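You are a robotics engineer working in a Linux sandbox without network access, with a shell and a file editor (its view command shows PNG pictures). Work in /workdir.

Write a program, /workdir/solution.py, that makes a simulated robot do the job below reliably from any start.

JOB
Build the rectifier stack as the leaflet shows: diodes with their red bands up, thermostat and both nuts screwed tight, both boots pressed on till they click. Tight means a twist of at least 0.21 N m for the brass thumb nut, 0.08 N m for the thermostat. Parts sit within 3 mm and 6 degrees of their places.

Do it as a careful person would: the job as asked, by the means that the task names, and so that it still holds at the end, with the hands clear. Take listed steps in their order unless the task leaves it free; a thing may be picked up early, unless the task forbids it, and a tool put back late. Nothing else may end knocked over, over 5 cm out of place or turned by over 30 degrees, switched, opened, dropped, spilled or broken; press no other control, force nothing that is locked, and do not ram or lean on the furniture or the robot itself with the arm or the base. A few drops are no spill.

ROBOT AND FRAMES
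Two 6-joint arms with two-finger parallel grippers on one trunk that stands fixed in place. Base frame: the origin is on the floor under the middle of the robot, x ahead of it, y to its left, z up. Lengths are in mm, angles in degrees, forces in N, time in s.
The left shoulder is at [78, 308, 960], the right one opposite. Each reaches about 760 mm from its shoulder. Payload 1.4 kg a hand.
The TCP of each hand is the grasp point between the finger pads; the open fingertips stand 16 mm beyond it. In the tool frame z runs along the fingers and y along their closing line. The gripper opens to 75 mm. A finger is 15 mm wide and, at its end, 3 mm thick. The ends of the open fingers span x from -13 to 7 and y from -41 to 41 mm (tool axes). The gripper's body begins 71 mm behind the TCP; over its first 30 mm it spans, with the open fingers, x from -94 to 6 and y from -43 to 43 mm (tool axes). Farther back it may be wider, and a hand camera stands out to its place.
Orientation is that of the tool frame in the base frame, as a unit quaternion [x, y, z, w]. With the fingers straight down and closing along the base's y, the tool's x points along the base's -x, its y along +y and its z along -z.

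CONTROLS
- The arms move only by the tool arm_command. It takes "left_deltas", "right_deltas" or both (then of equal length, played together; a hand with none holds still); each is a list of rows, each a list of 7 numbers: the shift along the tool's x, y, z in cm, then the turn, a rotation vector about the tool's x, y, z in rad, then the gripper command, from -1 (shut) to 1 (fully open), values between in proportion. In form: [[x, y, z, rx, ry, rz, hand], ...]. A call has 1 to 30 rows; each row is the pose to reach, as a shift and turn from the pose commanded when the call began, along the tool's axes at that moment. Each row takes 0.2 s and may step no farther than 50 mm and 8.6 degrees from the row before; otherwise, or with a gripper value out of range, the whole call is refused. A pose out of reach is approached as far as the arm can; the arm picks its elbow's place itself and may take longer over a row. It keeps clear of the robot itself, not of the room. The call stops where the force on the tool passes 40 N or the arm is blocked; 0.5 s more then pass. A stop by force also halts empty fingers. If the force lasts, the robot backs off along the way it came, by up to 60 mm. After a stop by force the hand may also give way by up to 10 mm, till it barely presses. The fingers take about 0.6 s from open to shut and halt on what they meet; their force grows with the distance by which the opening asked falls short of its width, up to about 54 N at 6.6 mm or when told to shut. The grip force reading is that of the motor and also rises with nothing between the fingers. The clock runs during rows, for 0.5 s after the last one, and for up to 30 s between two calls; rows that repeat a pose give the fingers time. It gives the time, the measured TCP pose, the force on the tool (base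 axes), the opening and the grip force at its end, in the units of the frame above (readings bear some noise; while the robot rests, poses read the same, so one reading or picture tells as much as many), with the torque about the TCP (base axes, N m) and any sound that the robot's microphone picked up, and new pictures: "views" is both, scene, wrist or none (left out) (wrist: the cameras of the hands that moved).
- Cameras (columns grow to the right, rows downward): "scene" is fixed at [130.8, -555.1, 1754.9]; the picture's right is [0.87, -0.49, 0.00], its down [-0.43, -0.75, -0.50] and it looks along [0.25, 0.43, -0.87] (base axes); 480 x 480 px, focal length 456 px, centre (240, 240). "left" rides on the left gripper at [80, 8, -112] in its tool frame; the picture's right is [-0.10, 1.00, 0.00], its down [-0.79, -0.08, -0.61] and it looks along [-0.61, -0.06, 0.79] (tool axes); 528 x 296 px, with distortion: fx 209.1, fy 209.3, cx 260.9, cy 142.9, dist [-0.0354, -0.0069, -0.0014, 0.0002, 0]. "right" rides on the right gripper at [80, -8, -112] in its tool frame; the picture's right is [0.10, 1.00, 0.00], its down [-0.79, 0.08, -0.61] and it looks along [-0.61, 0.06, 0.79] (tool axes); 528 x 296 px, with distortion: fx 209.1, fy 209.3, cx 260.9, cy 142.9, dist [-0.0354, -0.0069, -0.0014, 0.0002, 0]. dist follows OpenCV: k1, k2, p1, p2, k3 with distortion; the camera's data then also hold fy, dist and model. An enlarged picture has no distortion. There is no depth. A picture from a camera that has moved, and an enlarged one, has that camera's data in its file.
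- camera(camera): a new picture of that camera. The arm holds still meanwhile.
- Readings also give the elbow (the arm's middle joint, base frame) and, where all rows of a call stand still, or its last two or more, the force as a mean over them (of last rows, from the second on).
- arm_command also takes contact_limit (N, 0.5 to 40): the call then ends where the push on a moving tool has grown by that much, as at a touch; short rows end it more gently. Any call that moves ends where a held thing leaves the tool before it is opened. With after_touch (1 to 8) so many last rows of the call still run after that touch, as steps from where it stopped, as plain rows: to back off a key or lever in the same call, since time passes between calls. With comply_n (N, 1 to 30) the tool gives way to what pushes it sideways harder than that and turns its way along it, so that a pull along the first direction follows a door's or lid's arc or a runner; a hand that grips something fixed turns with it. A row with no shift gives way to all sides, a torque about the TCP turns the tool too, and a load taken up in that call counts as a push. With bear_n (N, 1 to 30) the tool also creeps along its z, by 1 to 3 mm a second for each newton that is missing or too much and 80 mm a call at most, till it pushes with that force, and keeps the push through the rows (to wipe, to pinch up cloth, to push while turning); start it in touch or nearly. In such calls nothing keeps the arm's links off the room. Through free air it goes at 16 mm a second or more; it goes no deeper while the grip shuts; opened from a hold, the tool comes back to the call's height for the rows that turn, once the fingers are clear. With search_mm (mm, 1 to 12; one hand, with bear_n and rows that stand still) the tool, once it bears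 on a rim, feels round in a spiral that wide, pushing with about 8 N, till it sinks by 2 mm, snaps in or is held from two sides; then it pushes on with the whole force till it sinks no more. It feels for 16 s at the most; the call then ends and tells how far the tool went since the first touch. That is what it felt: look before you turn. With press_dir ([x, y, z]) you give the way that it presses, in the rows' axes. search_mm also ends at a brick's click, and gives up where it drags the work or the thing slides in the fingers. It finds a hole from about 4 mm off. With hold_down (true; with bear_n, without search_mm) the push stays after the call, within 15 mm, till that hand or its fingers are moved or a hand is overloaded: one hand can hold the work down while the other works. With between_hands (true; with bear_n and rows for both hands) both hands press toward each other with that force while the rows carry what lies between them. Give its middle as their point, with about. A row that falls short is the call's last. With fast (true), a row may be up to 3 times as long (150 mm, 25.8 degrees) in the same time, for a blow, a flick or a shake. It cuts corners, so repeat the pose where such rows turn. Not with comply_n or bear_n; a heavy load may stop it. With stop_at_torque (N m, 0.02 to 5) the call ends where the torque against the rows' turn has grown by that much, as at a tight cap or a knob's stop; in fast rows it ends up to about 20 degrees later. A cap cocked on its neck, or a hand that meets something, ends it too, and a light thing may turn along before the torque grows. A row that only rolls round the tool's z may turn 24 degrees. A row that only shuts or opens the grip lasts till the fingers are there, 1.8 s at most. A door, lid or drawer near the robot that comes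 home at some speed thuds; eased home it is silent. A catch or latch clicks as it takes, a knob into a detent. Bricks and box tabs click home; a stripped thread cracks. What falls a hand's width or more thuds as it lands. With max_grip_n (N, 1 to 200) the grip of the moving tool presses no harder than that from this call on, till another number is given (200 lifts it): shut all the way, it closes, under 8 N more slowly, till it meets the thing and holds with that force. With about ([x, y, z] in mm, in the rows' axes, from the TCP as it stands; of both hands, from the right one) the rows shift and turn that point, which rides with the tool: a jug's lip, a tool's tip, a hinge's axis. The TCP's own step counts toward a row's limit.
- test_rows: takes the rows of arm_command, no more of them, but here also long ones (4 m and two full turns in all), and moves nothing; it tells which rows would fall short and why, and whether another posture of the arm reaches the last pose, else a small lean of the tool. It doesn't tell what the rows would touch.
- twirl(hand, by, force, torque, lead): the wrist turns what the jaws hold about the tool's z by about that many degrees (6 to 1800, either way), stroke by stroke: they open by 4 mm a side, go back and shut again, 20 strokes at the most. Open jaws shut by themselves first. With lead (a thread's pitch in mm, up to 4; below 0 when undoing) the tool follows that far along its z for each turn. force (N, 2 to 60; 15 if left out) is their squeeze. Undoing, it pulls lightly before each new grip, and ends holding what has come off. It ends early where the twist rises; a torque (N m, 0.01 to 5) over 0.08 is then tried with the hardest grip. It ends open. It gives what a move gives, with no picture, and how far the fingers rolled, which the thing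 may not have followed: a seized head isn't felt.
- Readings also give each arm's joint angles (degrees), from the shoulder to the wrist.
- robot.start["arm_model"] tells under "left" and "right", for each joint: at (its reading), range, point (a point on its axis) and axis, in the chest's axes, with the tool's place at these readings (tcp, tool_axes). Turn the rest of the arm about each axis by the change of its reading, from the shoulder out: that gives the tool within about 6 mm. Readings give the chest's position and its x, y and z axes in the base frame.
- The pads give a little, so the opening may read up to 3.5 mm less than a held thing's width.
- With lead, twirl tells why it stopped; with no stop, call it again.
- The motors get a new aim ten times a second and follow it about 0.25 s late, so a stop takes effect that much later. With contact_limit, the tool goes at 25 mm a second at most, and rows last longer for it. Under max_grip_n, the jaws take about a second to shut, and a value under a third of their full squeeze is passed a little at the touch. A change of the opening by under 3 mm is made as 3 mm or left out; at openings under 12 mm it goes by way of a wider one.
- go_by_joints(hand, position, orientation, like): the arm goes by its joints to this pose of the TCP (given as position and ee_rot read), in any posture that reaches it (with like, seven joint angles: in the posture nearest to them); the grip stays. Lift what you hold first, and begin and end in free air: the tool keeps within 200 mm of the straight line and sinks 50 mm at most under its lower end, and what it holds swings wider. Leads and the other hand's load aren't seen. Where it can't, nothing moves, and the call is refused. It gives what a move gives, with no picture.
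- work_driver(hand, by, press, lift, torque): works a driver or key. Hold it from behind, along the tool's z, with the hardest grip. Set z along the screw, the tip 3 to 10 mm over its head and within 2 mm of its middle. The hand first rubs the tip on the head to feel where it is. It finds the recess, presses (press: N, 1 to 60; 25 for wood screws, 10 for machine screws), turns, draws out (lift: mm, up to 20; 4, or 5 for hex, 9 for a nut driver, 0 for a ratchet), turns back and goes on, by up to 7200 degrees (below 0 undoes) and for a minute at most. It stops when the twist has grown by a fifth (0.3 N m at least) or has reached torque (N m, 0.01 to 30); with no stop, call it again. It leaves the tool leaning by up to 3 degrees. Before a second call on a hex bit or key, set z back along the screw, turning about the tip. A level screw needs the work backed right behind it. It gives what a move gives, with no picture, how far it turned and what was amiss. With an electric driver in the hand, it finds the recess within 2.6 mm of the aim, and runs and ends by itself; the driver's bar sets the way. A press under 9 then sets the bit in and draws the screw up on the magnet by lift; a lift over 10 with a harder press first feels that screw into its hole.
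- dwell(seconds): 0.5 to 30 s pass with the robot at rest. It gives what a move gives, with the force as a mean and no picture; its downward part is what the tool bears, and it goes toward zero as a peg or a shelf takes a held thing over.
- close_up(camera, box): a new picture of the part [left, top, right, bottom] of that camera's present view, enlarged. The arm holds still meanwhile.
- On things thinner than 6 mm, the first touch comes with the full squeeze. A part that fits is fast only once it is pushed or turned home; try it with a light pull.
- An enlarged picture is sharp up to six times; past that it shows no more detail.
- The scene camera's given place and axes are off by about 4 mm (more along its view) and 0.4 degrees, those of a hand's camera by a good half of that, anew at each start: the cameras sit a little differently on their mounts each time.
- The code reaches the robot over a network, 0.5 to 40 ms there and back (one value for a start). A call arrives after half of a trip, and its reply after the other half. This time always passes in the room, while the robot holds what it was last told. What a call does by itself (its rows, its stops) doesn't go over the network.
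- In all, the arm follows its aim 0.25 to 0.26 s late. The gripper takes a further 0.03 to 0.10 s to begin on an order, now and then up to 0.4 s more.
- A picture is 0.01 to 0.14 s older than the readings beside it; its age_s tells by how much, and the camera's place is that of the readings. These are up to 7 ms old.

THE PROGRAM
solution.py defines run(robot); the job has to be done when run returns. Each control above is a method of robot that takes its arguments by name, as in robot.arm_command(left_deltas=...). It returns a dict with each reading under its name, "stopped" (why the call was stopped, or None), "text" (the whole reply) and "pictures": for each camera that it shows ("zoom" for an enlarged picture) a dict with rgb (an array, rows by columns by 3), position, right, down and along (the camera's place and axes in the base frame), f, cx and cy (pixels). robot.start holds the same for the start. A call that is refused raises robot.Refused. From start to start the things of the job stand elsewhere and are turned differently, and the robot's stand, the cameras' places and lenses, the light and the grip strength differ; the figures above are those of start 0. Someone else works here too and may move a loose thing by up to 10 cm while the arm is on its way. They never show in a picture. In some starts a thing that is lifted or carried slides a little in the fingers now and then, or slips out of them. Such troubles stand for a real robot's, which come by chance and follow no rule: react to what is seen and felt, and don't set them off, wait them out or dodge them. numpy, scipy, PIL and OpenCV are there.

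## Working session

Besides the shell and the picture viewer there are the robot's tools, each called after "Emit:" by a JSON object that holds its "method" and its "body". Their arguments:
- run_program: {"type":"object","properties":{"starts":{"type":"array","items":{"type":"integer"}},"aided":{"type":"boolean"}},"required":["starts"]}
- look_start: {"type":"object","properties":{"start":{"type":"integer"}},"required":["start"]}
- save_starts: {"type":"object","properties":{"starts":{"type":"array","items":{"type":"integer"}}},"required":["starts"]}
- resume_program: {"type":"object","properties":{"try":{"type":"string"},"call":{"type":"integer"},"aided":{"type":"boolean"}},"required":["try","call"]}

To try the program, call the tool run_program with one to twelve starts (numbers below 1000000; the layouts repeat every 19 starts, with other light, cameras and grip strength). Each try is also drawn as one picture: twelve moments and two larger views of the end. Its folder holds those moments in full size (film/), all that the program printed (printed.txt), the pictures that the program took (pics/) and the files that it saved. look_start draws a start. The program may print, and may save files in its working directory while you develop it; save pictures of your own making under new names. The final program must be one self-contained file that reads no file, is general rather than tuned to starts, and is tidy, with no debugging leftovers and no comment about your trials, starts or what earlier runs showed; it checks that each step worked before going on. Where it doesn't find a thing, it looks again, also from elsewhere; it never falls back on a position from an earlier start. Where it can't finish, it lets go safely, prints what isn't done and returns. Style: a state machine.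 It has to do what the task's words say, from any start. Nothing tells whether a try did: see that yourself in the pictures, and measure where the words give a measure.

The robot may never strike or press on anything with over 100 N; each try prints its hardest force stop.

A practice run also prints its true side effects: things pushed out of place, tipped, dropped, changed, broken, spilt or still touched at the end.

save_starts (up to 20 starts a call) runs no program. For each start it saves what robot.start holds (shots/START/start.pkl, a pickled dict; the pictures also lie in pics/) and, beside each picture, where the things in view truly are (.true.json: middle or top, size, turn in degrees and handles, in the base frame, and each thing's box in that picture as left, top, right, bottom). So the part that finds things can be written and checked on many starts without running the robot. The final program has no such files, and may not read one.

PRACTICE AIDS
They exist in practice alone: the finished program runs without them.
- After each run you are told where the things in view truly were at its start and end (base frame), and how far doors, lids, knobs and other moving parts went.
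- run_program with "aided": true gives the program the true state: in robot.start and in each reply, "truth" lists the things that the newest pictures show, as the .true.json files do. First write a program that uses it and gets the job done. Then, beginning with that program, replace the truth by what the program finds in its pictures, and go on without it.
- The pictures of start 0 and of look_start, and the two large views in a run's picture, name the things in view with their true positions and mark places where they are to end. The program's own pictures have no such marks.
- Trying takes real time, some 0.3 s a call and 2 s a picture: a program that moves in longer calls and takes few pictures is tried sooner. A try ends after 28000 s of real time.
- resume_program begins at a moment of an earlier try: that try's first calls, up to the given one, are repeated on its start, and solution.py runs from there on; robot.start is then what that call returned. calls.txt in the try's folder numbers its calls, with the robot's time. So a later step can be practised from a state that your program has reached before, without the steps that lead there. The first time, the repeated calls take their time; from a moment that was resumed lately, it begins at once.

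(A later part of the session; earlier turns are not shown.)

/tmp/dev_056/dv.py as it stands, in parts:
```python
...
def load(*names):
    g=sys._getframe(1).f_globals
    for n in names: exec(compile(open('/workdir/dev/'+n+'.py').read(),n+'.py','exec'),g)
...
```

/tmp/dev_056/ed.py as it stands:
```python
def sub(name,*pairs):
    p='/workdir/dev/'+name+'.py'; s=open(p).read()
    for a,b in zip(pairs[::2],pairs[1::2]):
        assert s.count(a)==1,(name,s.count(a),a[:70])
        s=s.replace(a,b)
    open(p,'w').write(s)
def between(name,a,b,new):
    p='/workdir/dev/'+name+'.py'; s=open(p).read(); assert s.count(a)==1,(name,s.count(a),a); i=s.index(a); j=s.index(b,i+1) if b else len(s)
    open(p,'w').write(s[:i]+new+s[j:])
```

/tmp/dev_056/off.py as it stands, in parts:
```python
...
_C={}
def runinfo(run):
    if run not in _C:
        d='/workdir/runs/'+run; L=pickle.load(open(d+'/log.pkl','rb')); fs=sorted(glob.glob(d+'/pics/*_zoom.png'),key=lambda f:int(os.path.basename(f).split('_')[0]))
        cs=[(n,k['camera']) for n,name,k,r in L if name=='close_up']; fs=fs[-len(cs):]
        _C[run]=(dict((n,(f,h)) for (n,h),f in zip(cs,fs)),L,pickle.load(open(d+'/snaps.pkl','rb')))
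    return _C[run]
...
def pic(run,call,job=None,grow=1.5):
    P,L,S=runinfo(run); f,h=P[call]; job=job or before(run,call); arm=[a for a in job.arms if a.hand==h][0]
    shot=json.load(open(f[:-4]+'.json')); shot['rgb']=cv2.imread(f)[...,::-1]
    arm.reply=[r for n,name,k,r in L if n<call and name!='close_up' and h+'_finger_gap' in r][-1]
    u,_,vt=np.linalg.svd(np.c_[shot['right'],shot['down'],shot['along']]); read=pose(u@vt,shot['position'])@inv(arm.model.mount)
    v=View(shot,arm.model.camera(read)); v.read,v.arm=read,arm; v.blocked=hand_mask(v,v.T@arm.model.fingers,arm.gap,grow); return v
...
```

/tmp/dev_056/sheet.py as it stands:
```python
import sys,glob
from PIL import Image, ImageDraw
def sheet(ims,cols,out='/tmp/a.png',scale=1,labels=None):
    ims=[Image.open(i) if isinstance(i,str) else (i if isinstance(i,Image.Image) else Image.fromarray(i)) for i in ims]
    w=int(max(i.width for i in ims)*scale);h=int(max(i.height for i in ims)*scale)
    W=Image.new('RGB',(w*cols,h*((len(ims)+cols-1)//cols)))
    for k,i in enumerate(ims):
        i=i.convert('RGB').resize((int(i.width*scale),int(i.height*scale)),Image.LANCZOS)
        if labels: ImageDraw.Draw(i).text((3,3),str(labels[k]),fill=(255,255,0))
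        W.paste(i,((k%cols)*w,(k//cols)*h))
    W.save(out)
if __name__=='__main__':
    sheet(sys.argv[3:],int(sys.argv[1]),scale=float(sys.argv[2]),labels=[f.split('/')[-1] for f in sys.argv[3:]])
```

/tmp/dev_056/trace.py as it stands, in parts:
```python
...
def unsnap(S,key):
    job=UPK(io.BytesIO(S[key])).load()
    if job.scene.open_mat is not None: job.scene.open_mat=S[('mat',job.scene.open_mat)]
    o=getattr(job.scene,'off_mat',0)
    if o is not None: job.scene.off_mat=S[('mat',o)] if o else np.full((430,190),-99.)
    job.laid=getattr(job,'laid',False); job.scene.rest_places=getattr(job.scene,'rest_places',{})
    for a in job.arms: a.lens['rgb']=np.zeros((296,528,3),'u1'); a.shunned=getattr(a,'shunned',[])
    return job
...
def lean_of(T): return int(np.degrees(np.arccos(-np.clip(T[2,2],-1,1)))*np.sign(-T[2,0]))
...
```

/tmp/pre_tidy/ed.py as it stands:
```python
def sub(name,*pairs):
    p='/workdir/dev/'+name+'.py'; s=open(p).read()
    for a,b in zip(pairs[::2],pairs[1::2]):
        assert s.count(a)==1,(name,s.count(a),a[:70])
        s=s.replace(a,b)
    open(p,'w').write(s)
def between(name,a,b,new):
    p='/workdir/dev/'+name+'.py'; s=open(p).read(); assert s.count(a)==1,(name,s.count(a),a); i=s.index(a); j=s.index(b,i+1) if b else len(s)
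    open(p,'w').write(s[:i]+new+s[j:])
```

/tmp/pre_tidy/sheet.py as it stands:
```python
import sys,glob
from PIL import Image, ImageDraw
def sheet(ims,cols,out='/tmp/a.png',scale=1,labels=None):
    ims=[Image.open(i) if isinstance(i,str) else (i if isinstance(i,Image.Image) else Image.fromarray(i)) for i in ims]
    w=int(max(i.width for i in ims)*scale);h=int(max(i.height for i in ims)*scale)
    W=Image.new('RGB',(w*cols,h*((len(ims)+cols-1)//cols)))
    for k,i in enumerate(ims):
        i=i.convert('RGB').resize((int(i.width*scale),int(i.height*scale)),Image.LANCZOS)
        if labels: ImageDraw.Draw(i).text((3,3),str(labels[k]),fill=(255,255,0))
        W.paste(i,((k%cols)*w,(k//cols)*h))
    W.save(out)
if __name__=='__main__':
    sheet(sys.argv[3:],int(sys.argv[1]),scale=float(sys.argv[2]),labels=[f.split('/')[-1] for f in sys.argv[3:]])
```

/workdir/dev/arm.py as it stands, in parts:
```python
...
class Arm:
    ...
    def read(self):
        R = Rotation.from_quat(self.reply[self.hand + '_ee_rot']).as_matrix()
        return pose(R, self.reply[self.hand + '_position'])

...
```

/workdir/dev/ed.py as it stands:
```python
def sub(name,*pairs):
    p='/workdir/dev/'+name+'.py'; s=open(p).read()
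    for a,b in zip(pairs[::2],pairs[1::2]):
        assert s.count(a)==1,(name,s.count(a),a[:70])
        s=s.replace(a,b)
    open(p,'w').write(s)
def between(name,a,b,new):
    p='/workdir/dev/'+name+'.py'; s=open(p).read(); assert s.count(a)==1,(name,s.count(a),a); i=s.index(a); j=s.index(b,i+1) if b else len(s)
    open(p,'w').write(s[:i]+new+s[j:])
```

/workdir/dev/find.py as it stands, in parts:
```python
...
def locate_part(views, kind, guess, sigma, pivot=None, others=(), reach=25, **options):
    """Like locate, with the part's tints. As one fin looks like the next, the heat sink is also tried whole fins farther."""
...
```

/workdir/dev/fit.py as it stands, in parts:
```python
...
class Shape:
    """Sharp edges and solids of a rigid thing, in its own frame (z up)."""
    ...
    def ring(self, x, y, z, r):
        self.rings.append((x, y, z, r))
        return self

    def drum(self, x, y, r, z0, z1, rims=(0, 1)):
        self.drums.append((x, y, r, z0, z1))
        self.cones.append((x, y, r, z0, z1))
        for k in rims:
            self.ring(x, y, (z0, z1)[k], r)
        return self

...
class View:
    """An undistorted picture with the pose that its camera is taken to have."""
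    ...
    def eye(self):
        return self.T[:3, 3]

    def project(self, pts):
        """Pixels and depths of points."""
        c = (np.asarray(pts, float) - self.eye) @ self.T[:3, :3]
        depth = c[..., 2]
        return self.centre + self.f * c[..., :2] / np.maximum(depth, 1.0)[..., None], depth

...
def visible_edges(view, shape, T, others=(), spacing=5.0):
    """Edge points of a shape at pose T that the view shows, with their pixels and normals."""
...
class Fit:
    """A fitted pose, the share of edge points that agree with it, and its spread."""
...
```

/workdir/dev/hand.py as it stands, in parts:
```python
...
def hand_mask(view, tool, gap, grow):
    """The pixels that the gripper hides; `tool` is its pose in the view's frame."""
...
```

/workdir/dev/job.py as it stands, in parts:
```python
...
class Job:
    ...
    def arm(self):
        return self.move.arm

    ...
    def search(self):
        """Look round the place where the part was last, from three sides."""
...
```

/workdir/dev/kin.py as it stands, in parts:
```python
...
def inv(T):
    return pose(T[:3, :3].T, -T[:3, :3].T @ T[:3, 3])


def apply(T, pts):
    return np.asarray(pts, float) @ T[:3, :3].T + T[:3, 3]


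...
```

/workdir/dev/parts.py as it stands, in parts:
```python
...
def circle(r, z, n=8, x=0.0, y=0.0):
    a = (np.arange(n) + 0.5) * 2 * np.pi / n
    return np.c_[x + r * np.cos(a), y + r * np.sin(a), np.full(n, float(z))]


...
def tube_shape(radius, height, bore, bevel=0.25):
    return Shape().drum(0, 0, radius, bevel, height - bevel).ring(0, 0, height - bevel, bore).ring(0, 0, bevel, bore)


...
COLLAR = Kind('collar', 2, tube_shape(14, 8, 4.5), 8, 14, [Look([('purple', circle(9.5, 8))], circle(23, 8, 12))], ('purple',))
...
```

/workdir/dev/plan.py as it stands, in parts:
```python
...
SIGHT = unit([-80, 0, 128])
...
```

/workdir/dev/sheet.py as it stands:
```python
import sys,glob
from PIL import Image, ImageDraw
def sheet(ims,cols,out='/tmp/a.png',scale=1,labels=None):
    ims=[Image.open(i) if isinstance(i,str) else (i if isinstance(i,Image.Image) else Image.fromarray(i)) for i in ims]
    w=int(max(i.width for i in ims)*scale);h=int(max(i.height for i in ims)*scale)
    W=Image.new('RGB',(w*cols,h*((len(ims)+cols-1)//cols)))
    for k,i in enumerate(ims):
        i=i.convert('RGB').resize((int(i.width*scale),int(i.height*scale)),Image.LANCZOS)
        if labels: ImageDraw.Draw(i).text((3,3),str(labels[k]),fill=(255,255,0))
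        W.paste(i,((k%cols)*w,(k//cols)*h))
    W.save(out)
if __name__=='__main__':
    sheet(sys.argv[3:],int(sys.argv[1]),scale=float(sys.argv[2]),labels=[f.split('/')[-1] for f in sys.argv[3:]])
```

View /tmp/a.png

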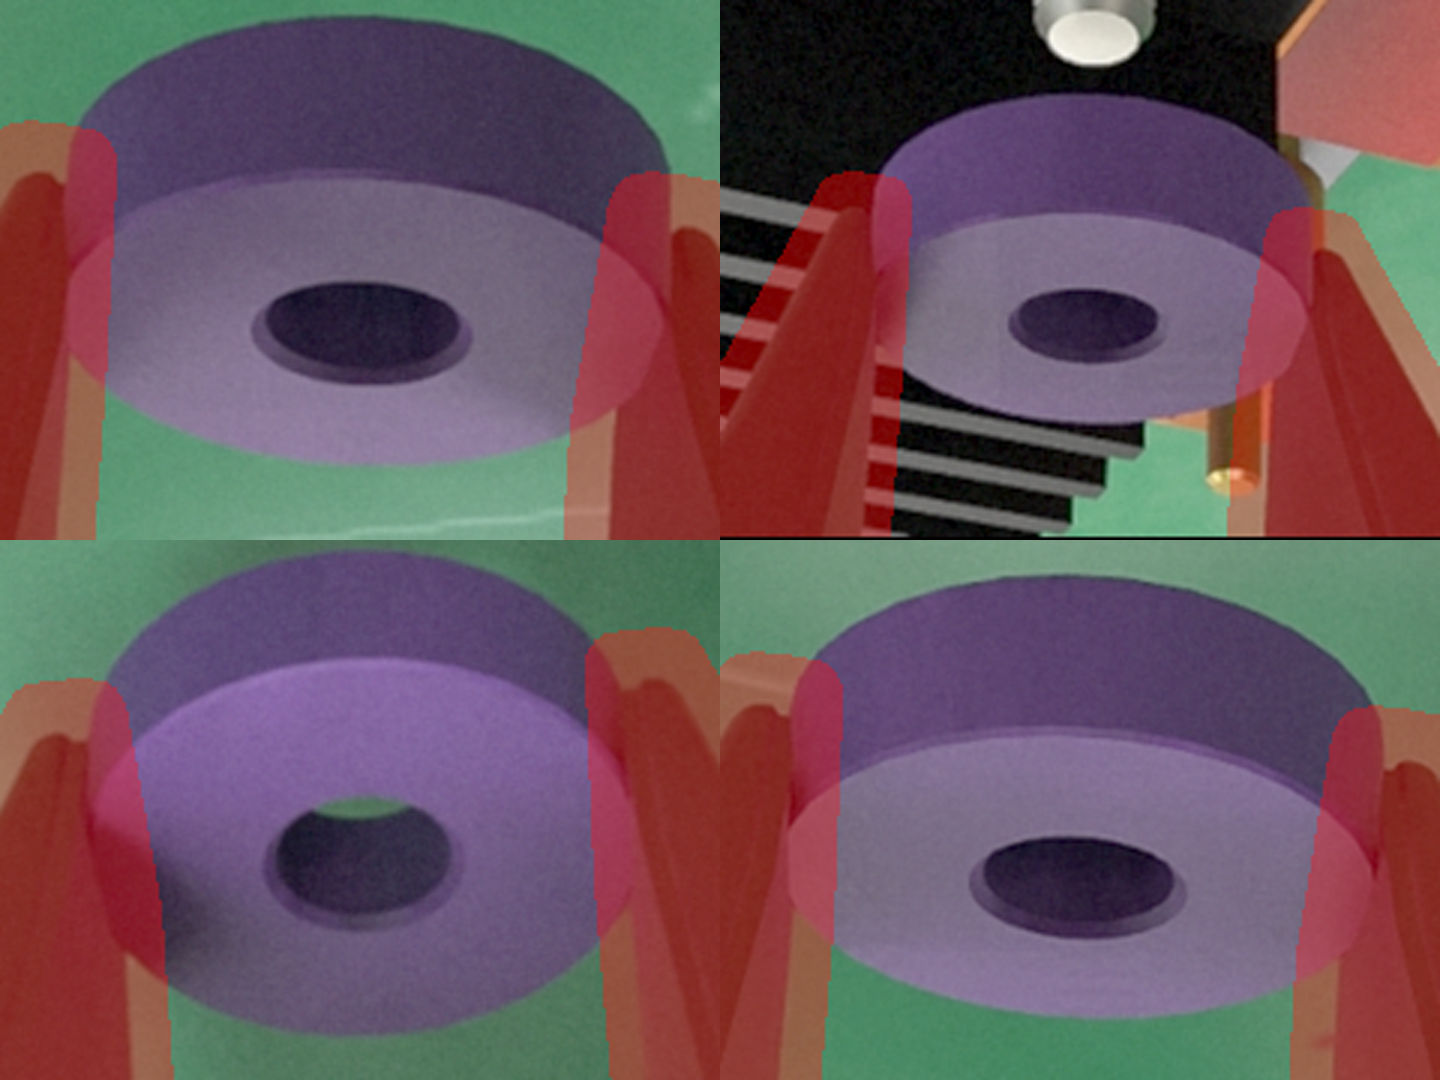

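```bash
cd /workdir/dev && grep -n -A16 "def picture" arm.py | cut -d- -f2- | cut -c1-140; sed -n 1,42p fit.py | grep -A9 "def drum\|def ring" | cut -c1-140; grep -n -A14 "^def tint_weight" find.py | cut -d- -f2- | cut -c1-140
cat > /tmp/mk_pairs.py <<'E'
exec(open('/workdir/dev/off.py').read())
out=[]
for d in sorted(sum((glob.glob('/workdir/runs/'+g) for g in ('049*','05[0-2]*','05[67]*')),[])):
    run=os.path.basename(d)
    if not os.path.exists(d+'/snaps.pkl'): continue
    P,L,S=runinfo(run); keys=[k for k in S if k[0]!='mat']
    for i,k in enumerate(keys):
        if k[1]=='CARRY' and keys[i+1][1]=='ALIGN':
            j0=unsnap(S,k)
            if j0.part.kind is not COLLAR: continue
            calls=[k[0]+1]; n=i+1
            while keys[n][1] in('ALIGN','INSERT') and len(calls)<4:
                if keys[n][1]=='ALIGN': calls.append(keys[n][0]+2)
                n+=1
            vs=[]
            for c in calls:
                if c not in P: continue
                v=pic(run,c); T=inv(v.arm.model.fingers)
                vs.append(dict(run=run,call=c,T=T,gap=v.arm.gap,bal=v.arm.balance,file=P[c][0]))
            out.append((run,k[0],lean_of(j0.arm.tool),j0.arm.hold,vs))
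    _C.clear()
pickle.dump(out,open('/tmp/pairs.pkl','wb')); print(len(out))
E
python3 /tmp/mk_pairs.py; grep -n -A22 "^class View" fit.py | cut -d- -f2- | cut -c1-140
```

```text
152:    def picture(self, points=None, margin=12.0, grow=1.5):
        """A view enlarged to the given points and a margin (mm) round them; else of all above the gripper."""
        height, width = self.lens['rgb'].shape[:2]
        centre, f = np.array([self.lens['cx'], self.lens['cy']]), self.lens['f']
        low, high = centre + f * np.array([-0.93, -0.68]), centre + f * np.array([0.93, 0.36])
        if points is not None:
            c = apply(inv(self.model.camera(self.read())), points)
            depth = np.maximum(c[:, 2:], 30)
            xy = np.clip(c[:, :2] / depth, -1.3, 1.3)
            px = centre + f * xy * (1 + self.lens['dist'][0] * (xy ** 2).sum(1, keepdims=True))
            low, high = (np.clip(v, 0, (width, centre[1] + 0.4 * f)) for v in
                         ((px - f * margin / depth).min(0), (px + f * margin / depth).max(0)))
        size = np.array([width, height], float)
        half = size * np.clip(((high - low) / size).max(), 1 / 5.5, 1) / 2
        middle = np.clip((low + high) / 2, half, size - half)
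        box = [float(v) for v in (*(middle - half), *(middle + half))]
        shot = self.robot.close_up(camera=self.hand, box=box)['pictures']['zoom']
    def ring(self, x, y, z, r):
        self.rings.append((x, y, z, r))
        return self

    def drum(self, x, y, r, z0, z1, rims=(0, 1)):
        self.drums.append((x, y, r, z0, z1))
        self.cones.append((x, y, r, z0, z1))
        for k in rims:
            self.ring(x, y, (z0, z1)[k], r)
        return self

    def add(self, other, x=0.0, y=0.0, z=0.0):
        d = np.array([x, y, z])
        self.lines += [(d + a, d + b) for a, b in other.lines]
193:def tint_weight(views, kind, others, T):
    """From a half to 1, as the views show the tints of a part at pose T."""
    if not kind.tints:
        return 1.0
    pts, values = apply(T, np.vstack([circle(0.7 * kind.radius, z * kind.height) for z in (0.3, 0.6, 0.9)])), [0.15]
    for view in views:
        px = view.project(pts)[0]
        tinted = np.max([view.sample(px, colour_map(view, colour)) for colour in kind.tints], 0)
        values += list(tinted[view.shows(pts) & ~hidden(view.eye, pts, others)])
    return 0.5 + 0.5 * ramp(np.mean(values), 0.03, 0.28)


def covered(view, shape, T):
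    """The pixels that a shape's solids cover."""
    cover = np.zeros((view.height, view.width), np.uint8)
77
120:class View:
    """An undistorted picture with the pose that its camera is taken to have."""

    def __init__(self, picture, T):
        self.rgb = np.ascontiguousarray(picture['rgb'])
        self.smooth = cv2.GaussianBlur(self.rgb.astype(np.float32), (0, 0), 0.7)
        self.f = float(picture['f'])
        self.centre = np.array([picture['cx'], picture['cy']], float) - 0.5
        self.height, self.width = self.rgb.shape[:2]
        self.T = T
        self.blocked = np.zeros((self.height, self.width), bool)
        self.colours, self.edges = {}, None

    @property
    def eye(self):
        return self.T[:3, 3]

    def project(self, pts):
        """Pixels and depths of points."""
        c = (np.asarray(pts, float) - self.eye) @ self.T[:3, :3]
        depth = c[..., 2]
        return self.centre + self.f * c[..., :2] / np.maximum(depth, 1.0)[..., None], depth
```

```bash
cd /workdir/dev && cat > /tmp/ev.py <<'E'
exec(open('/workdir/dev/off.py').read())
PAIRS=pickle.load(open('/tmp/pairs.pkl','rb'))
class A: pass
def mk(d,grow):
    shot=json.load(open(d['file'][:-4]+'.json')); shot['rgb']=cv2.imread(d['file'])[...,::-1]
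    v=View(shot,d['T']); v.arm=A(); v.arm.balance=d['bal']
    if grow is not None: v.blocked=hand_mask(v,np.eye(4),d['gap'],grow)
    return v
def inhand(v,kind,hold):
    fit=Fit(hold)
    for sigma, enough in (((1.5, 1, 1.5, 2, 3, 2), 0.78), ((4, 1.5, 4, 3, 8, 2), 0.55), ((7, 2, 7, 10, 16, 3), 0)):
        wider = locate_part([v], kind, hold, sigma, np.array([0, 0, 10.0]), reach=14, tries=2, bred=3)
        fit = wider if wider.merit > fit.merit + 0.06 else fit
        if fit.merit > enough: break
    return fit
def ev(name,shape,grow,sel=slice(None)):
    k=copy.copy(COLLAR); k.shape=shape; D=[];E=[];M=[]; out=[]
    for run,c,lean,h0,vs in PAIRS[sel]:
        h=h0; ds=[]
        for d in vs[:3]:
            f=inhand(mk(d,grow),k,h); h=f.T; ds.append((apply(h,[0,0,4])-apply(h0,[0,0,4]))@SIGHT); M.append(f.merit)
        D.append(ds[1]-ds[0]); E.append(ds[1]); out.append((run[9:],c,lean,np.round(ds,1).tolist()))
    D,E=np.array(D),np.array(E)
    print(name,'diff sd %.2f max %.1f | vs grasp %.2f+-%.2f | merit %.2f min %.2f'%(D.std(),np.abs(D).max(),E.mean(),E.std(),np.mean(M),min(M)),[o for o in out if np.ptp(o[3])>2][:6],flush=True)
    return out
old=COLLAR.shape
plain=Shape().drum(0,0,14,.25,7.75)
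cham=Shape().drum(0,0,14,.3,7.7).ring(0,0,8,5.1).ring(0,0,0,5.1)
V={'old':(old,1.5),'nomask':(old,None),'plain nomask':(plain,None),'cham nomask':(cham,None),'cham':(cham,1.5),'old g0':(old,0)}
if __name__=='__main__':
    for n in sys.argv[1:]: ev(n,*V[n])
E
(time python3 /tmp/ev.py old nomask 'old g0') > /tmp/e1.txt 2>&1 & (python3 /tmp/ev.py 'plain nomask' 'cham nomask' cham) > /tmp/e2.txt 2>&1; wait; cat /tmp/e1.txt /tmp/e2.txt | cut -c1-420
```

```text
old diff sd 1.36 max 5.5 | vs grasp 1.07+-1.57 | merit 0.67 min 0.44 [('197', 528, 15, [1.4, -1.3]), ('103', 512, 29, [2.6, -1.7, -1.9]), ('103', 563, 35, [-0.5, 5.1, 5.0]), ('220', 625, 24, [-3.1, 1.4]), ('239', 645, 24, [-2.2, 1.5]), ('242', 584, 19, [0.1, 2.3])]
nomask diff sd 0.78 max 3.8 | vs grasp 1.25+-1.46 | merit 0.60 min 0.38 [('103', 563, 35, [1.4, 5.1, 5.2]), ('203', 584, 39, [2.0, 5.7, 5.7])]
old g0 diff sd 0.99 max 4.6 | vs grasp 1.12+-1.57 | merit 0.68 min 0.38 [('195', 440, 29, [1.2, -1.4]), ('197', 528, 15, [1.3, -1.2]), ('103', 563, 35, [0.2, 4.8, 5.2]), ('309', 451, 29, [0.5, -4.0])]

real	3m21.078s
user	3m7.068s
sys	0m12.175s
plain nomask diff sd 0.73 max 2.7 | vs grasp 1.17+-1.54 | merit 0.65 min 0.45 [('197', 528, 15, [1.2, -1.0]), ('103', 563, 35, [1.4, 4.2, 4.6])]
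cham nomask diff sd 0.47 max 1.8 | vs grasp 0.83+-1.47 | merit 0.65 min 0.45 []
cham diff sd 0.60 max 2.0 | vs grasp 0.68+-1.33 | merit 0.76 min 0.50 []
```

```bash
cd /workdir/dev && cat > /tmp/ev2.py <<'E'
src=open('/tmp/ev.py').read().split("if __name__")[0]; exec(src)
def sh(b,r,inner=None,R=14):
    s=Shape().drum(0,0,R,b,8-b).ring(0,0,8,r).ring(0,0,0,r)
    if inner: s.ring(0,0,8-b-.24,inner).ring(0,0,b+.24,inner)
    return s
V={'both':(sh(.35,5.1,4.4),1.5),'r5':(sh(.3,5.0),1.5),'b2':(sh(.2,5.1),1.5),'b4':(sh(.4,5.1),1.5),'r52':(sh(.3,5.2),1.5),'g.5':(sh(.3,5.1),.5)}
for n in sys.argv[1:]: ev(n,*V[n])
E
(python3 /tmp/ev2.py both r5 b2) > /tmp/e1.txt 2>&1 & (python3 /tmp/ev2.py b4 r52 g.5) > /tmp/e2.txt 2>&1; wait; cat /tmp/e1.txt /tmp/e2.txt | cut -c1-420
```

```text
both diff sd 0.58 max 2.4 | vs grasp 0.37+-1.38 | merit 0.74 min 0.45 [('203', 584, 39, [2.1, 4.5, 5.8])]
r5 diff sd 0.52 max 2.0 | vs grasp 0.55+-1.34 | merit 0.79 min 0.50 []
b2 diff sd 0.69 max 2.4 | vs grasp 1.43+-1.47 | merit 0.73 min 0.55 [('197', 528, 15, [1.6, -0.7])]
b4 diff sd 0.65 max 2.0 | vs grasp -0.23+-1.32 | merit 0.71 min 0.43 []
r52 diff sd 0.73 max 2.5 | vs grasp 0.66+-1.34 | merit 0.66 min 0.46 [('197', 528, 15, [0.9, -1.6]), ('307', 573, 14, [2.1, 0.0])]
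g.5 diff sd 0.61 max 2.2 | vs grasp 0.73+-1.39 | merit 0.76 min 0.52 [('203', 584, 39, [2.4, 4.6, 4.8])]
```

```bash
cd /workdir/dev && sed -i "s/^V={.*/V={'a':(sh(.33,4.95),1.5),'b':(sh(.33,5.0),1.5),'c':(sh(.35,5.0,4.3),1.5),'d':(sh(.3,4.9),1.5)}/" /tmp/ev2.py; (python3 /tmp/ev2.py a b) > /tmp/e1.txt 2>&1 & (python3 /tmp/ev2.py c d) > /tmp/e2.txt 2>&1; wait; cat /tmp/e1.txt /tmp/e2.txt | cut -c1-420; sed -n 56,175p parts.py
```

```text
a diff sd 0.52 max 1.9 | vs grasp 0.28+-1.36 | merit 0.77 min 0.48 []
b diff sd 0.49 max 1.9 | vs grasp 0.31+-1.32 | merit 0.79 min 0.48 []
c diff sd 0.45 max 1.5 | vs grasp 0.10+-1.35 | merit 0.74 min 0.55 []
d diff sd 0.64 max 1.9 | vs grasp 0.57+-1.38 | merit 0.73 min 0.50 []
    s.lines += [((x, -27, 9.8), (x, 27, 9.8)) for x in (-FIN_END, FIN_END)]
    for x in FIN_PITCH * np.arange(14) - FIN_END:
        s.loop(rect(x, x + 3, -27, 27), 36)
    return s


def tube_shape(radius, height, bore, bevel=0.25):
    return Shape().drum(0, 0, radius, bevel, height - bevel).ring(0, 0, height - bevel, bore).ring(0, 0, bevel, bore)


def diode_shape():
    return Shape().drum(0, 0, 21, 1.2, 19).ring(0, 0, 20, 16.3)


def nut_shape():
    return Shape().drum(0, 0, 14.35, 4.2, 13.8).drum(0, 0, 9, 0, 4.2, rims=(0,)).ring(0, 0, 13.8, 4.35).ring(0, 0, 0, 4.35)


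def boot_shape():
    return Shape().drum(0, 0, 9.5, 0, 20).drum(0, 0, 7, 20, 23, rims=(1,)).ring(0, 0, 0, 5.3)


def thermostat_shape():
    return Shape().drum(0, 0, 11, 9, 20).drum(0, 0, 10, 20, 21, rims=(1,)).drum(0, 0, 8.6, 0, 9, rims=(0,)).ring(0, 0, 0, 2.6) \
        .block(-5, 5, -5, 5, 21, 27)


def washer_rest_shape():
    s = Shape().block(-42, 42, -15, 15, 0, 3.5)
    for x in (-RIB_X, RIB_X):
        s.block(x - 4, x + 4, -15, 15, 3.5, REST_Z)
    return s


def bar_rest_shape():
    s = Shape().block(-RAIL_X, RAIL_X, -5.6, 5.6, 0, 5.5)
    s.lines += [((6 - RAIL_X, y, z), (RAIL_X - 6, y, z)) for y in (-5.6, 5.6) for z in (0, 5.5)]
    for x in (-RAIL_X, RAIL_X):
        s.block(x - 5.6, x + 5.6, -61, 61, 0, 11.5).slab(rect(x - 5.6, x + 5.6, -61, 61), 0, 11.5)
    return s


class Look:
    """How a part shows from above in one way of lying: coloured marks, and a halo of the ground's colour round them."""

    def __init__(self, marks, halo, rest=None, turns=1, tilt=1.0, lift=1.5, ground='green'):
        self.marks, self.halo, self.ground = marks, np.asarray(halo, float), ground
        self.rest = np.eye(4) if rest is None else rest
        self.turns, self.tilt, self.lift = turns, tilt, lift


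class Kind:
    """A sort of part. Long parts have no radius; round ones have tints, the colours that they show from any side."""

    def __init__(self, name, count, shape, height, radius, looks, tints=()):
        self.name, self.count, self.shape, self.height, self.radius = name, count, shape, height, radius
        self.looks, self.tints = looks, tints


def raised(z):
    return pose(None, (0, 0, z))


def on_side(radius, height):
    """The pose of a round part that lies with its top toward x."""
    return pose(rot_y(np.pi / 2), (-height / 2, 0, radius))


def flat_looks(marks, halo, rest, turns, tilt, lift):
    """The looks of a flat part on its rest of that height, and on the table."""
    return [Look([(colour, pts + z * UP) for colour, pts in marks], halo + z * UP, raised(z), turns, t, l, 'bed')
            for z, t, l in ((rest, tilt, lift), (0, 4, 1.5))]


def strip_halo(z):
    return np.r_[grid((-95, -30, 0, 30, 95), (-39, 39), z), grid((-126, 126), (-14, 14), z)]


def bar_kind(name, x, band):
    marks = [('copper', grid(np.linspace(-105, 105, 7), (-17, 17), 4)), ('copper', grid((x - 8, x + 8), (-65, -86), 4)),
             (band, grid((x - 7, x + 7), (-42, -50), 4))]
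    return Kind(name, 1, bar_shape(x), 4, None, flat_looks(marks, strip_halo(4), 10, 60, 7, 6))


def boot_kind(colour):
    lying = Look([(colour, grid((-7, 0, 7), (-4, 4), 12))], circle(21, 9, 12), on_side(9.5, 23), 8)
    upright = Look([(colour, circle(4, 22, 6))], circle(19, 18, 12))
    return Kind(colour + ' boot', 1, boot_shape(), 23, 9.5, [lying, upright], (colour,))


BASE = Kind('lower heat sink', 1, base_shape(), PLATE_Z, None, [Look(
    [('grey', grid(np.linspace(-105, 105, 6), (-25, 15, 55), PLATE_Z)), ('grey', grid((-50, -17, 17, 50), (-55,), PLATE_Z))],
    np.r_[grid((-90, -30, 30, 90), (-92, 92), PLATE_Z), grid((-142, 142), (-45, 0, 45), PLATE_Z)], None, 48)])
LOWER_BAR = bar_kind('lower bar', -TAB_X, 'blue')
UPPER_BAR = bar_kind('upper bar', TAB_X, 'red')
LOCATOR = Kind('locator', 1, locator_shape(), 6, None, flat_looks(
    [('red', grid((-106, -84, -27, 27, 84, 106), (-19, 19), 6))], strip_halo(6), REST_Z, 60, 3, 5))
COOLER = Kind('upper heat sink', 1, cooler_shape(), 36, None, [Look(
    [('black', grid((-55, -18, 18, 55), (-18, 0, 18), 30)), ('black', grid((-106, -84, 84, 106), (-17, 17), 8))],
    np.r_[grid((-45, 0, 45), (-62, 62), 18), grid((-100, 100), (-41, 41), 8), grid((-127, 127), (-14, 14), 8)], None, 60)])
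DIODE = Kind('diode', 3, diode_shape(), 20, 21, [Look(
    [('red', circle(18, 20, 12)), ('pale', circle(8, 20))], circle(33, 20, 12))], ('red', 'pale', 'black'))
SLEEVE = Kind('sleeve', 2, tube_shape(7, 36, 4.4), 36, 7, [
    Look([('white', circle(5.4, 36)), ('pale', np.r_[circle(2, 14, 3), circle(2, 26, 3)])], circle(15, 36, 12)),
    Look([('white', grid((-13, -4, 4, 13), (-2, 2), 12))], np.r_[grid((-12, 0, 12), (-14, 14), 8), grid((-26, 26), (0,), 8)],
         on_side(7, 36), 16)], ('pale',))
COLLAR = Kind('collar', 2, tube_shape(14, 8, 4.5), 8, 14, [Look([('purple', circle(9.5, 8))], circle(23, 8, 12))], ('purple',))
WASHER = Kind('washer', 2, tube_shape(12, 3, 5.1, 0), 3, 12,
              flat_looks([('steel', circle(8.5, 3))], circle(19, 3, 12), REST_Z, 1, 2, 2), ('steel',))
NUT = Kind('nut', 2, nut_shape(), 14, 14.5, [Look([('brass', circle(9.5, 14))], circle(24, 14, 12))], ('brass',))
THERMOSTAT = Kind('thermostat', 1, thermostat_shape(), 20, 11, [
    Look([('orange', grid((2, 7), (-6, 0, 6), 14))], circle(24, 10, 12), on_side(11, 20), 12, 6),
    Look([('orange', circle(7, 18))], circle(21, 18, 12))], ('orange', 'copper'))
WASHER_REST = Kind('washer rest', 1, washer_rest_shape(), REST_Z, None, [])
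BAR_REST = Kind('bar rest', 1, bar_rest_shape(), REST_Z, None, [Look(
    [('wood', np.r_[grid((-RAIL_X, RAIL_X), np.linspace(-55, 55, 6), 10), grid((-40, -20, 0, 20, 40), (0,), 6)])],
    grid((-80, -40, 40, 80), (-50, -22, 22, 50), 6), None, 60)])
BLUE_BOOT, RED_BOOT = boot_kind('blue'), boot_kind('red')
LOOSE_KINDS = (LOWER_BAR, UPPER_BAR, LOCATOR, COOLER, DIODE, COLLAR, NUT, THERMOSTAT, BLUE_BOOT, RED_BOOT, WASHER, SLEEVE)
```

```bash
cd /workdir/dev && python3 - <<'E'
exec(open('ed.py').read())
sub('parts.py','''def diode_shape():''','''def collar_shape():
    return Shape().drum(0, 0, 14, 0.33, 7.67).ring(0, 0, 8, 5).ring(0, 0, 0, 5)


def diode_shape():''',"tube_shape(14, 8, 4.5)","collar_shape()")
E
cat > /tmp/hs2.py <<'E'
exec(open('/workdir/dev/off.py').read())
import collections,re
R=collections.defaultdict(list)
for d in sorted(sum((glob.glob('/workdir/runs/'+g) for g in ('049*','05[0-2]*','05[67]*')),[])):
    run=os.path.basename(d)
    if not os.path.exists(d+'/snaps.pkl'): continue
    S=pickle.load(open(d+'/snaps.pkl','rb')); keys=[k for k in S if k[0]!='mat']
    L=open(d+'/trace.txt').read().split('\n')
    for i,k in enumerate(keys):
        if k[1]=='CARRY' and keys[i+1][1]=='ALIGN':
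            j0=unsnap(S,k); j1=unsnap(S,keys[i+1]); j2=unsnap(S,keys[i+2]); m=i+1
            while keys[m][1] in('ALIGN','INSERT','LOWER'): m+=1
            a,b=k[0],keys[m][0]
            taps=sum(l.startswith('   . ') and l.split()[3]=='hover' and a<int(l.split()[1])<=b for l in L)
            mer=[float(l.split()[3].split('/')[0]) for l in L if l.startswith('   ~ %d look_in_hand'%(keys[i+1][0]+2))]
            c=[0,0,j0.part.kind.height/2]; h0,h1,h2=(apply(j.arm.hold,c) for j in(j0,j1,j2))
            R[j0.part.kind.name].append(((h2-h1)@SIGHT,(h2-h0)@SIGHT,max(mer,default=0),taps,run[9:],a))
for n,v in R.items():
    a=np.array([x[:4] for x in v]); print('%-16s n%d diff %.2f+-%.2f max %.1f | vs grasp %.2f+-%.2f | merit %.2f min %.2f | hovers'%(n,len(v),a[:,0].mean(),a[:,0].std(),abs(a[:,0]).max(),a[:,1].mean(),a[:,1].std(),a[:,2].mean(),a[:,2].min()),dict(sorted(collections.Counter(a[:,3].astype(int).tolist()).items())))
E
python3 /tmp/hs2.py
```

```text
thermostat       n38 diff -0.35+-0.34 max 1.0 | vs grasp 0.70+-0.81 | merit 0.83 min 0.71 | hovers {1: 34, 2: 2, 3: 1, 6: 1}
sleeve           n76 diff 0.13+-0.89 max 4.2 | vs grasp -0.32+-1.28 | merit 0.72 min 0.57 | hovers {1: 72, 2: 4}
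lower bar        n38 diff 0.30+-0.73 max 3.5 | vs grasp 0.61+-1.37 | merit 0.86 min 0.77 | hovers {3: 33, 4: 2, 5: 2, 7: 1}
locator          n38 diff 0.07+-0.11 max 0.4 | vs grasp 0.68+-0.56 | merit 0.87 min 0.80 | hovers {3: 34, 5: 4}
diode            n114 diff -0.01+-0.98 max 5.0 | vs grasp 0.36+-1.23 | merit 0.73 min 0.54 | hovers {1: 107, 2: 4, 3: 1, 5: 2}
upper bar        n39 diff 0.26+-0.41 max 2.1 | vs grasp 0.71+-0.72 | merit 0.86 min 0.75 | hovers {3: 28, 4: 2, 5: 2, 7: 3, 8: 1, 11: 1, 21: 1, 23: 1}
upper heat sink  n37 diff 0.14+-0.47 max 2.4 | vs grasp -0.10+-0.67 | merit 0.84 min 0.74 | hovers {3: 29, 4: 3, 5: 3, 7: 2}
collar           n77 diff 0.01+-1.36 max 5.5 | vs grasp 1.07+-1.57 | merit 0.70 min 0.55 | hovers {1: 67, 2: 1, 3: 3, 5: 2, 6: 1, 20: 3}
washer           n71 diff 0.31+-0.52 max 1.4 | vs grasp 1.71+-1.45 | merit 0.80 min 0.67 | hovers {1: 62, 2: 7, 6: 2}
nut              n72 diff 0.16+-1.08 max 3.6 | vs grasp 1.03+-1.32 | merit 0.68 min 0.55 | hovers {1: 68, 2: 4}
blue boot        n35 diff 0.08+-0.74 max 3.3 | vs grasp 1.08+-1.19 | merit 0.87 min 0.67 | hovers {1: 33, 6: 1, 7: 1}
red boot         n37 diff -0.19+-0.29 max 1.0 | vs grasp 0.69+-1.03 | merit 0.89 min 0.57 | hovers {1: 33, 2: 1, 3: 2, 5: 1}Traceback (most recent call last):
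  File "<stdin>", line 2, in <module>
  File "<string>", line 2, in sub
FileNotFoundError: [Errno 2] No such file or directory: '/workdir/dev/parts.py.py'
```

```bash
cd /workdir/dev && python3 - <<'E'
exec(open('ed.py').read())
sub('parts','''def diode_shape():''','''def collar_shape():
    return Shape().drum(0, 0, 14, 0.33, 7.67).ring(0, 0, 8, 5).ring(0, 0, 0, 5)


def diode_shape():''',"tube_shape(14, 8, 4.5)","collar_shape()")
E
sed -i 's/if j0.part.kind is not COLLAR: continue/if j0.part.kind is not KIND: continue/; s/^out=\[\]/out=[]; KIND=eval(sys.argv[1])/; s#/tmp/pairs.pkl#/tmp/pairs_%s.pkl#; s#pkl.,.wb.#pkl'"'"'%sys.argv[1],'"'"'wb'"'"'#' /tmp/mk_pairs.py; tail -1 /tmp/mk_pairs.py
(python3 /tmp/mk_pairs.py NUT; python3 /tmp/mk_pairs.py WASHER) & (python3 /tmp/mk_pairs.py SLEEVE; python3 /tmp/mk_pairs.py DIODE); wait
cat > /tmp/v.py <<'E'
src=open('/tmp/ev.py').read().split("if __name__")[0]; exec(src)
ims=[]
for K in ('NUT','SLEEVE','DIODE'):
    P=pickle.load(open('/tmp/pairs_%s.pkl'%K,'rb')); kind=eval(K); row=[]
    for run,c,lean,h0,vs in P[3::len(P)//3][:3]:
        v=mk(vs[1],1.5); f=inhand(v,kind,h0); k=3
        im=cv2.resize((255*(v.rgb/255.)**.75).astype('u1'),None,fx=k,fy=k,interpolation=cv2.INTER_CUBIC)
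        for u,w in (visible_edges(v,kind.shape,f.T)[1]+.5)*k-.5: cv2.circle(im,(int(u*16),int(w*16)),22,(0,255,255),-1,cv2.LINE_AA,4)
        c=(k*v.project(apply(f.T,[0,0,kind.height/2]))[0]).astype(int)
        row.append(np.pad(im,((400,400),(400,400),(0,0)))[c[1]+400-240:c[1]+400+240,c[0]+400-280:c[0]+400+280])
    ims.append(np.hstack(row))
cv2.imwrite('/tmp/a.png',np.vstack(ims)[...,::-1])
E
python3 /tmp/v.py
```

```text
pickle.dump(out,open('/tmp/pairs_%s.pkl'%sys.argv[1],'wb')); print(len(out))
76
72
71
114
```

View /tmp/a.png

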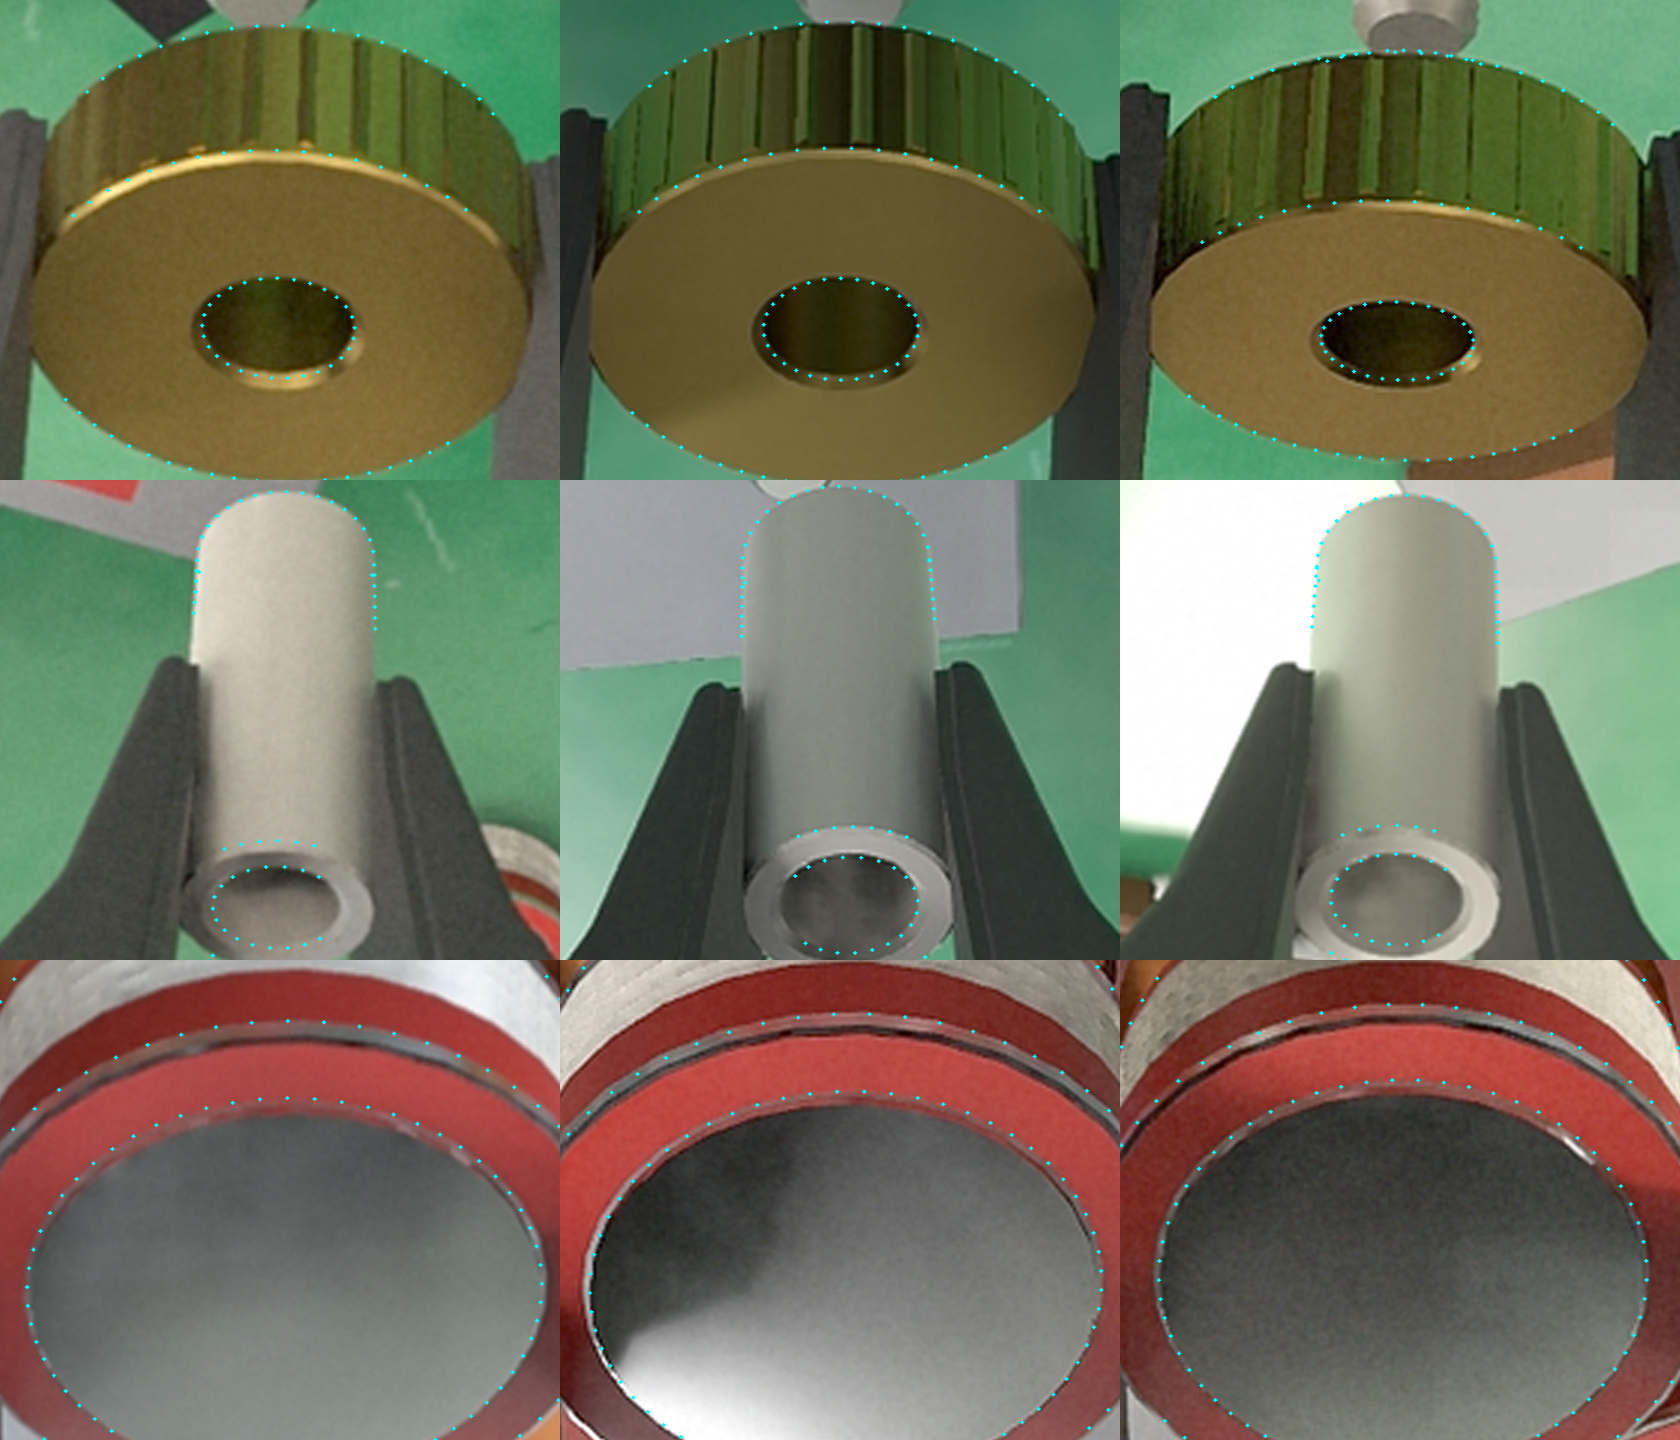

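```bash
cd /workdir/dev && cat > /tmp/fs.py <<'E'
import glob,re,collections,numpy as np,os
P=collections.defaultdict(list); C=collections.defaultdict(list)
for d in sorted(sum((glob.glob('/workdir/runs/'+g) for g in ('04[4-9]*','05[0-2]*','05[67]*')),[])):
    if not os.path.exists(d+'/trace.txt'): continue
    kind=None; last=None; hov=0
    for l in open(d+'/trace.txt'):
        w=l.split()
        if not w: continue
        if w[0].isdigit():
            kind=' '.join(w[2:])
            if w[1]=='LOWER' and last: P[kind].append((last,hov,d[-3:],w[0])); last=None
        elif w[0]=='.' and len(w)>3 and w[3] in('insert','hover'):
            F=int(re.search(r'F \[(.*?)\]',l).group(1).split()[2])
            if w[3]=='hover': hov=F
            else: last=F
        elif w[0]=='CHECK':
            t=float(w[-2] if w[-1]=='NOT' else w[-1]); C[kind].append((t,float(w[1]),w[-1]=='NOT',d[-3:]))
for k,v in P.items():
    f=np.array([x[0] for x in v]); print(k,len(v),'F pass',np.percentile(f,[0,50,95,100]),[x for x in v if x[0]>5][:8])
for k,v in C.items():
    t=np.array([x[0] for x in v if not x[2]]); m=np.array([x[1] for x in v]); print(k,len(v),'tilt max',t.max(),'merit',np.percentile(m,[0,5,50]).round(2),[x for x in v if x[2] or x[0]>6][:5])
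E
python3 /tmp/fs.py | cut -c1-330
```

```text
thermostat 46 F pass [-1.  1.  3.  3.] []
sleeve 67 F pass [-2.  1.  2.  2.] []
lower bar 55 F pass [-5. -4. -3. -2.] []
locator 20 F pass [-2. -1.  1.  1.] []
diode 98 F pass [-3. -1.  5.  7.] [(7, -2, '220', '403'), (7, -1, '227', '342'), (6, 0, '235', '464'), (7, -1, '239', '430')]
upper bar 54 F pass [-5. -4. -3. -2.] []
upper heat sink 54 F pass [-5. -4. -3. -2.] []
collar 72 F pass [-1.  1.  2. 13.] [(13, -2, '309', '464')]
washer 66 F pass [-1.  1.  2.  2.] []
nut 42 F pass [-4.  1.  2.  5.] []
blue boot 43 F pass [-2.  1.  3.  4.] []
red boot 39 F pass [-1.  1.  3.  3.] []
thermostat 110 tilt max 0.83 merit [0.63 0.69 0.79] []
sleeve 113 tilt max 1.4 merit [0.36 0.49 0.75] []
lower bar 55 tilt max 0.75 merit [0.76 0.8  0.87] []
locator 55 tilt max 0.34 merit [0.76 0.84 0.89] []
diode 165 tilt max 9.9 merit [0.53 0.6  0.69] [(9.9, 0.53, False, '197')]
upper bar 58 tilt max 8.5 merit [0.31 0.64 0.84] [(1.1, 0.4, True, '196'), (8.5, 0.31, False, '196'), (16.0, 0.61, True, '209'), (16.0, 0.65, True, '209')]
upper heat sink 55 tilt max 0.34 merit [0.58 0.63 0.81] []
collar 109 tilt max 1.5 merit [0.09 0.72 0.85] [(15.9, 0.29, True, '309')]
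washer 105 tilt max 5.9 merit [0.27 0.55 0.66] [(2.6, 0.27, True, '183')]
nut 251 tilt max 1.8 merit [0.04 0.52 0.63] [(0.29, 0.64, True, '195'), (0.13, 0.62, True, '220')]
blue boot 105 tilt max 0.97 merit [0.25 0.67 0.81] [(1.5, 0.63, True, '134'), (4.8, 0.31, True, '136'), (5.7, 0.25, True, '136')]
red boot 105 tilt max 0.97 merit [0.03 0.2  0.82] []
```

```bash
cd /workdir/dev && grep -n -B1 -A3 "def torque\|def gap" arm.py; grep -n -A32 "^class Thing" find.py | cut -d- -f2- | cut -c1-140
```

```text
31-    @property
32:    def gap(self):
33-        return float(self.reply[self.hand + '_finger_gap'])
34-
35-    @property
36:    def torque(self):
37-        return np.array(self.reply[self.hand + '_wrist_torque'], float)
38-
39-    @property
112:class Thing:
    """One part and where it is taken to be."""

    def __init__(self, kind, T, quality=0.0):
        self.kind, self.T, self.quality = kind, T, quality
        self.built, self.place, self.turned = False, None, 0.0

    @property
    def lying(self):
        return self.T[2, 2] < 0.7

    @property
    def on_rib(self):
        return self.kind is WASHER and abs(self.T[2, 3] - TABLE_Z - REST_Z) < 5

    @property
    def middle(self):
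        return apply(self.T, [0, 0, self.kind.height / 2])

    @property
    def look(self):
        return min(self.kind.looks, key=lambda look: abs(look.rest[2, 2] - self.T[2, 2]))

    @property
    def corners(self):
        return apply(self.T, np.vstack(self.kind.shape.hulls()))

    def beside(self, pts):
        """How far points are from the part as seen from above."""
        if self.kind.radius:
            size = np.hypot(self.kind.radius, self.kind.height / 2) if self.lying else self.kind.radius
            return np.linalg.norm(pts[..., :2] - self.middle[:2], axis=-1) - size
        local = apply(inv(self.T), pts * (1, 1, 0) + self.T[2, 3] * UP)
```

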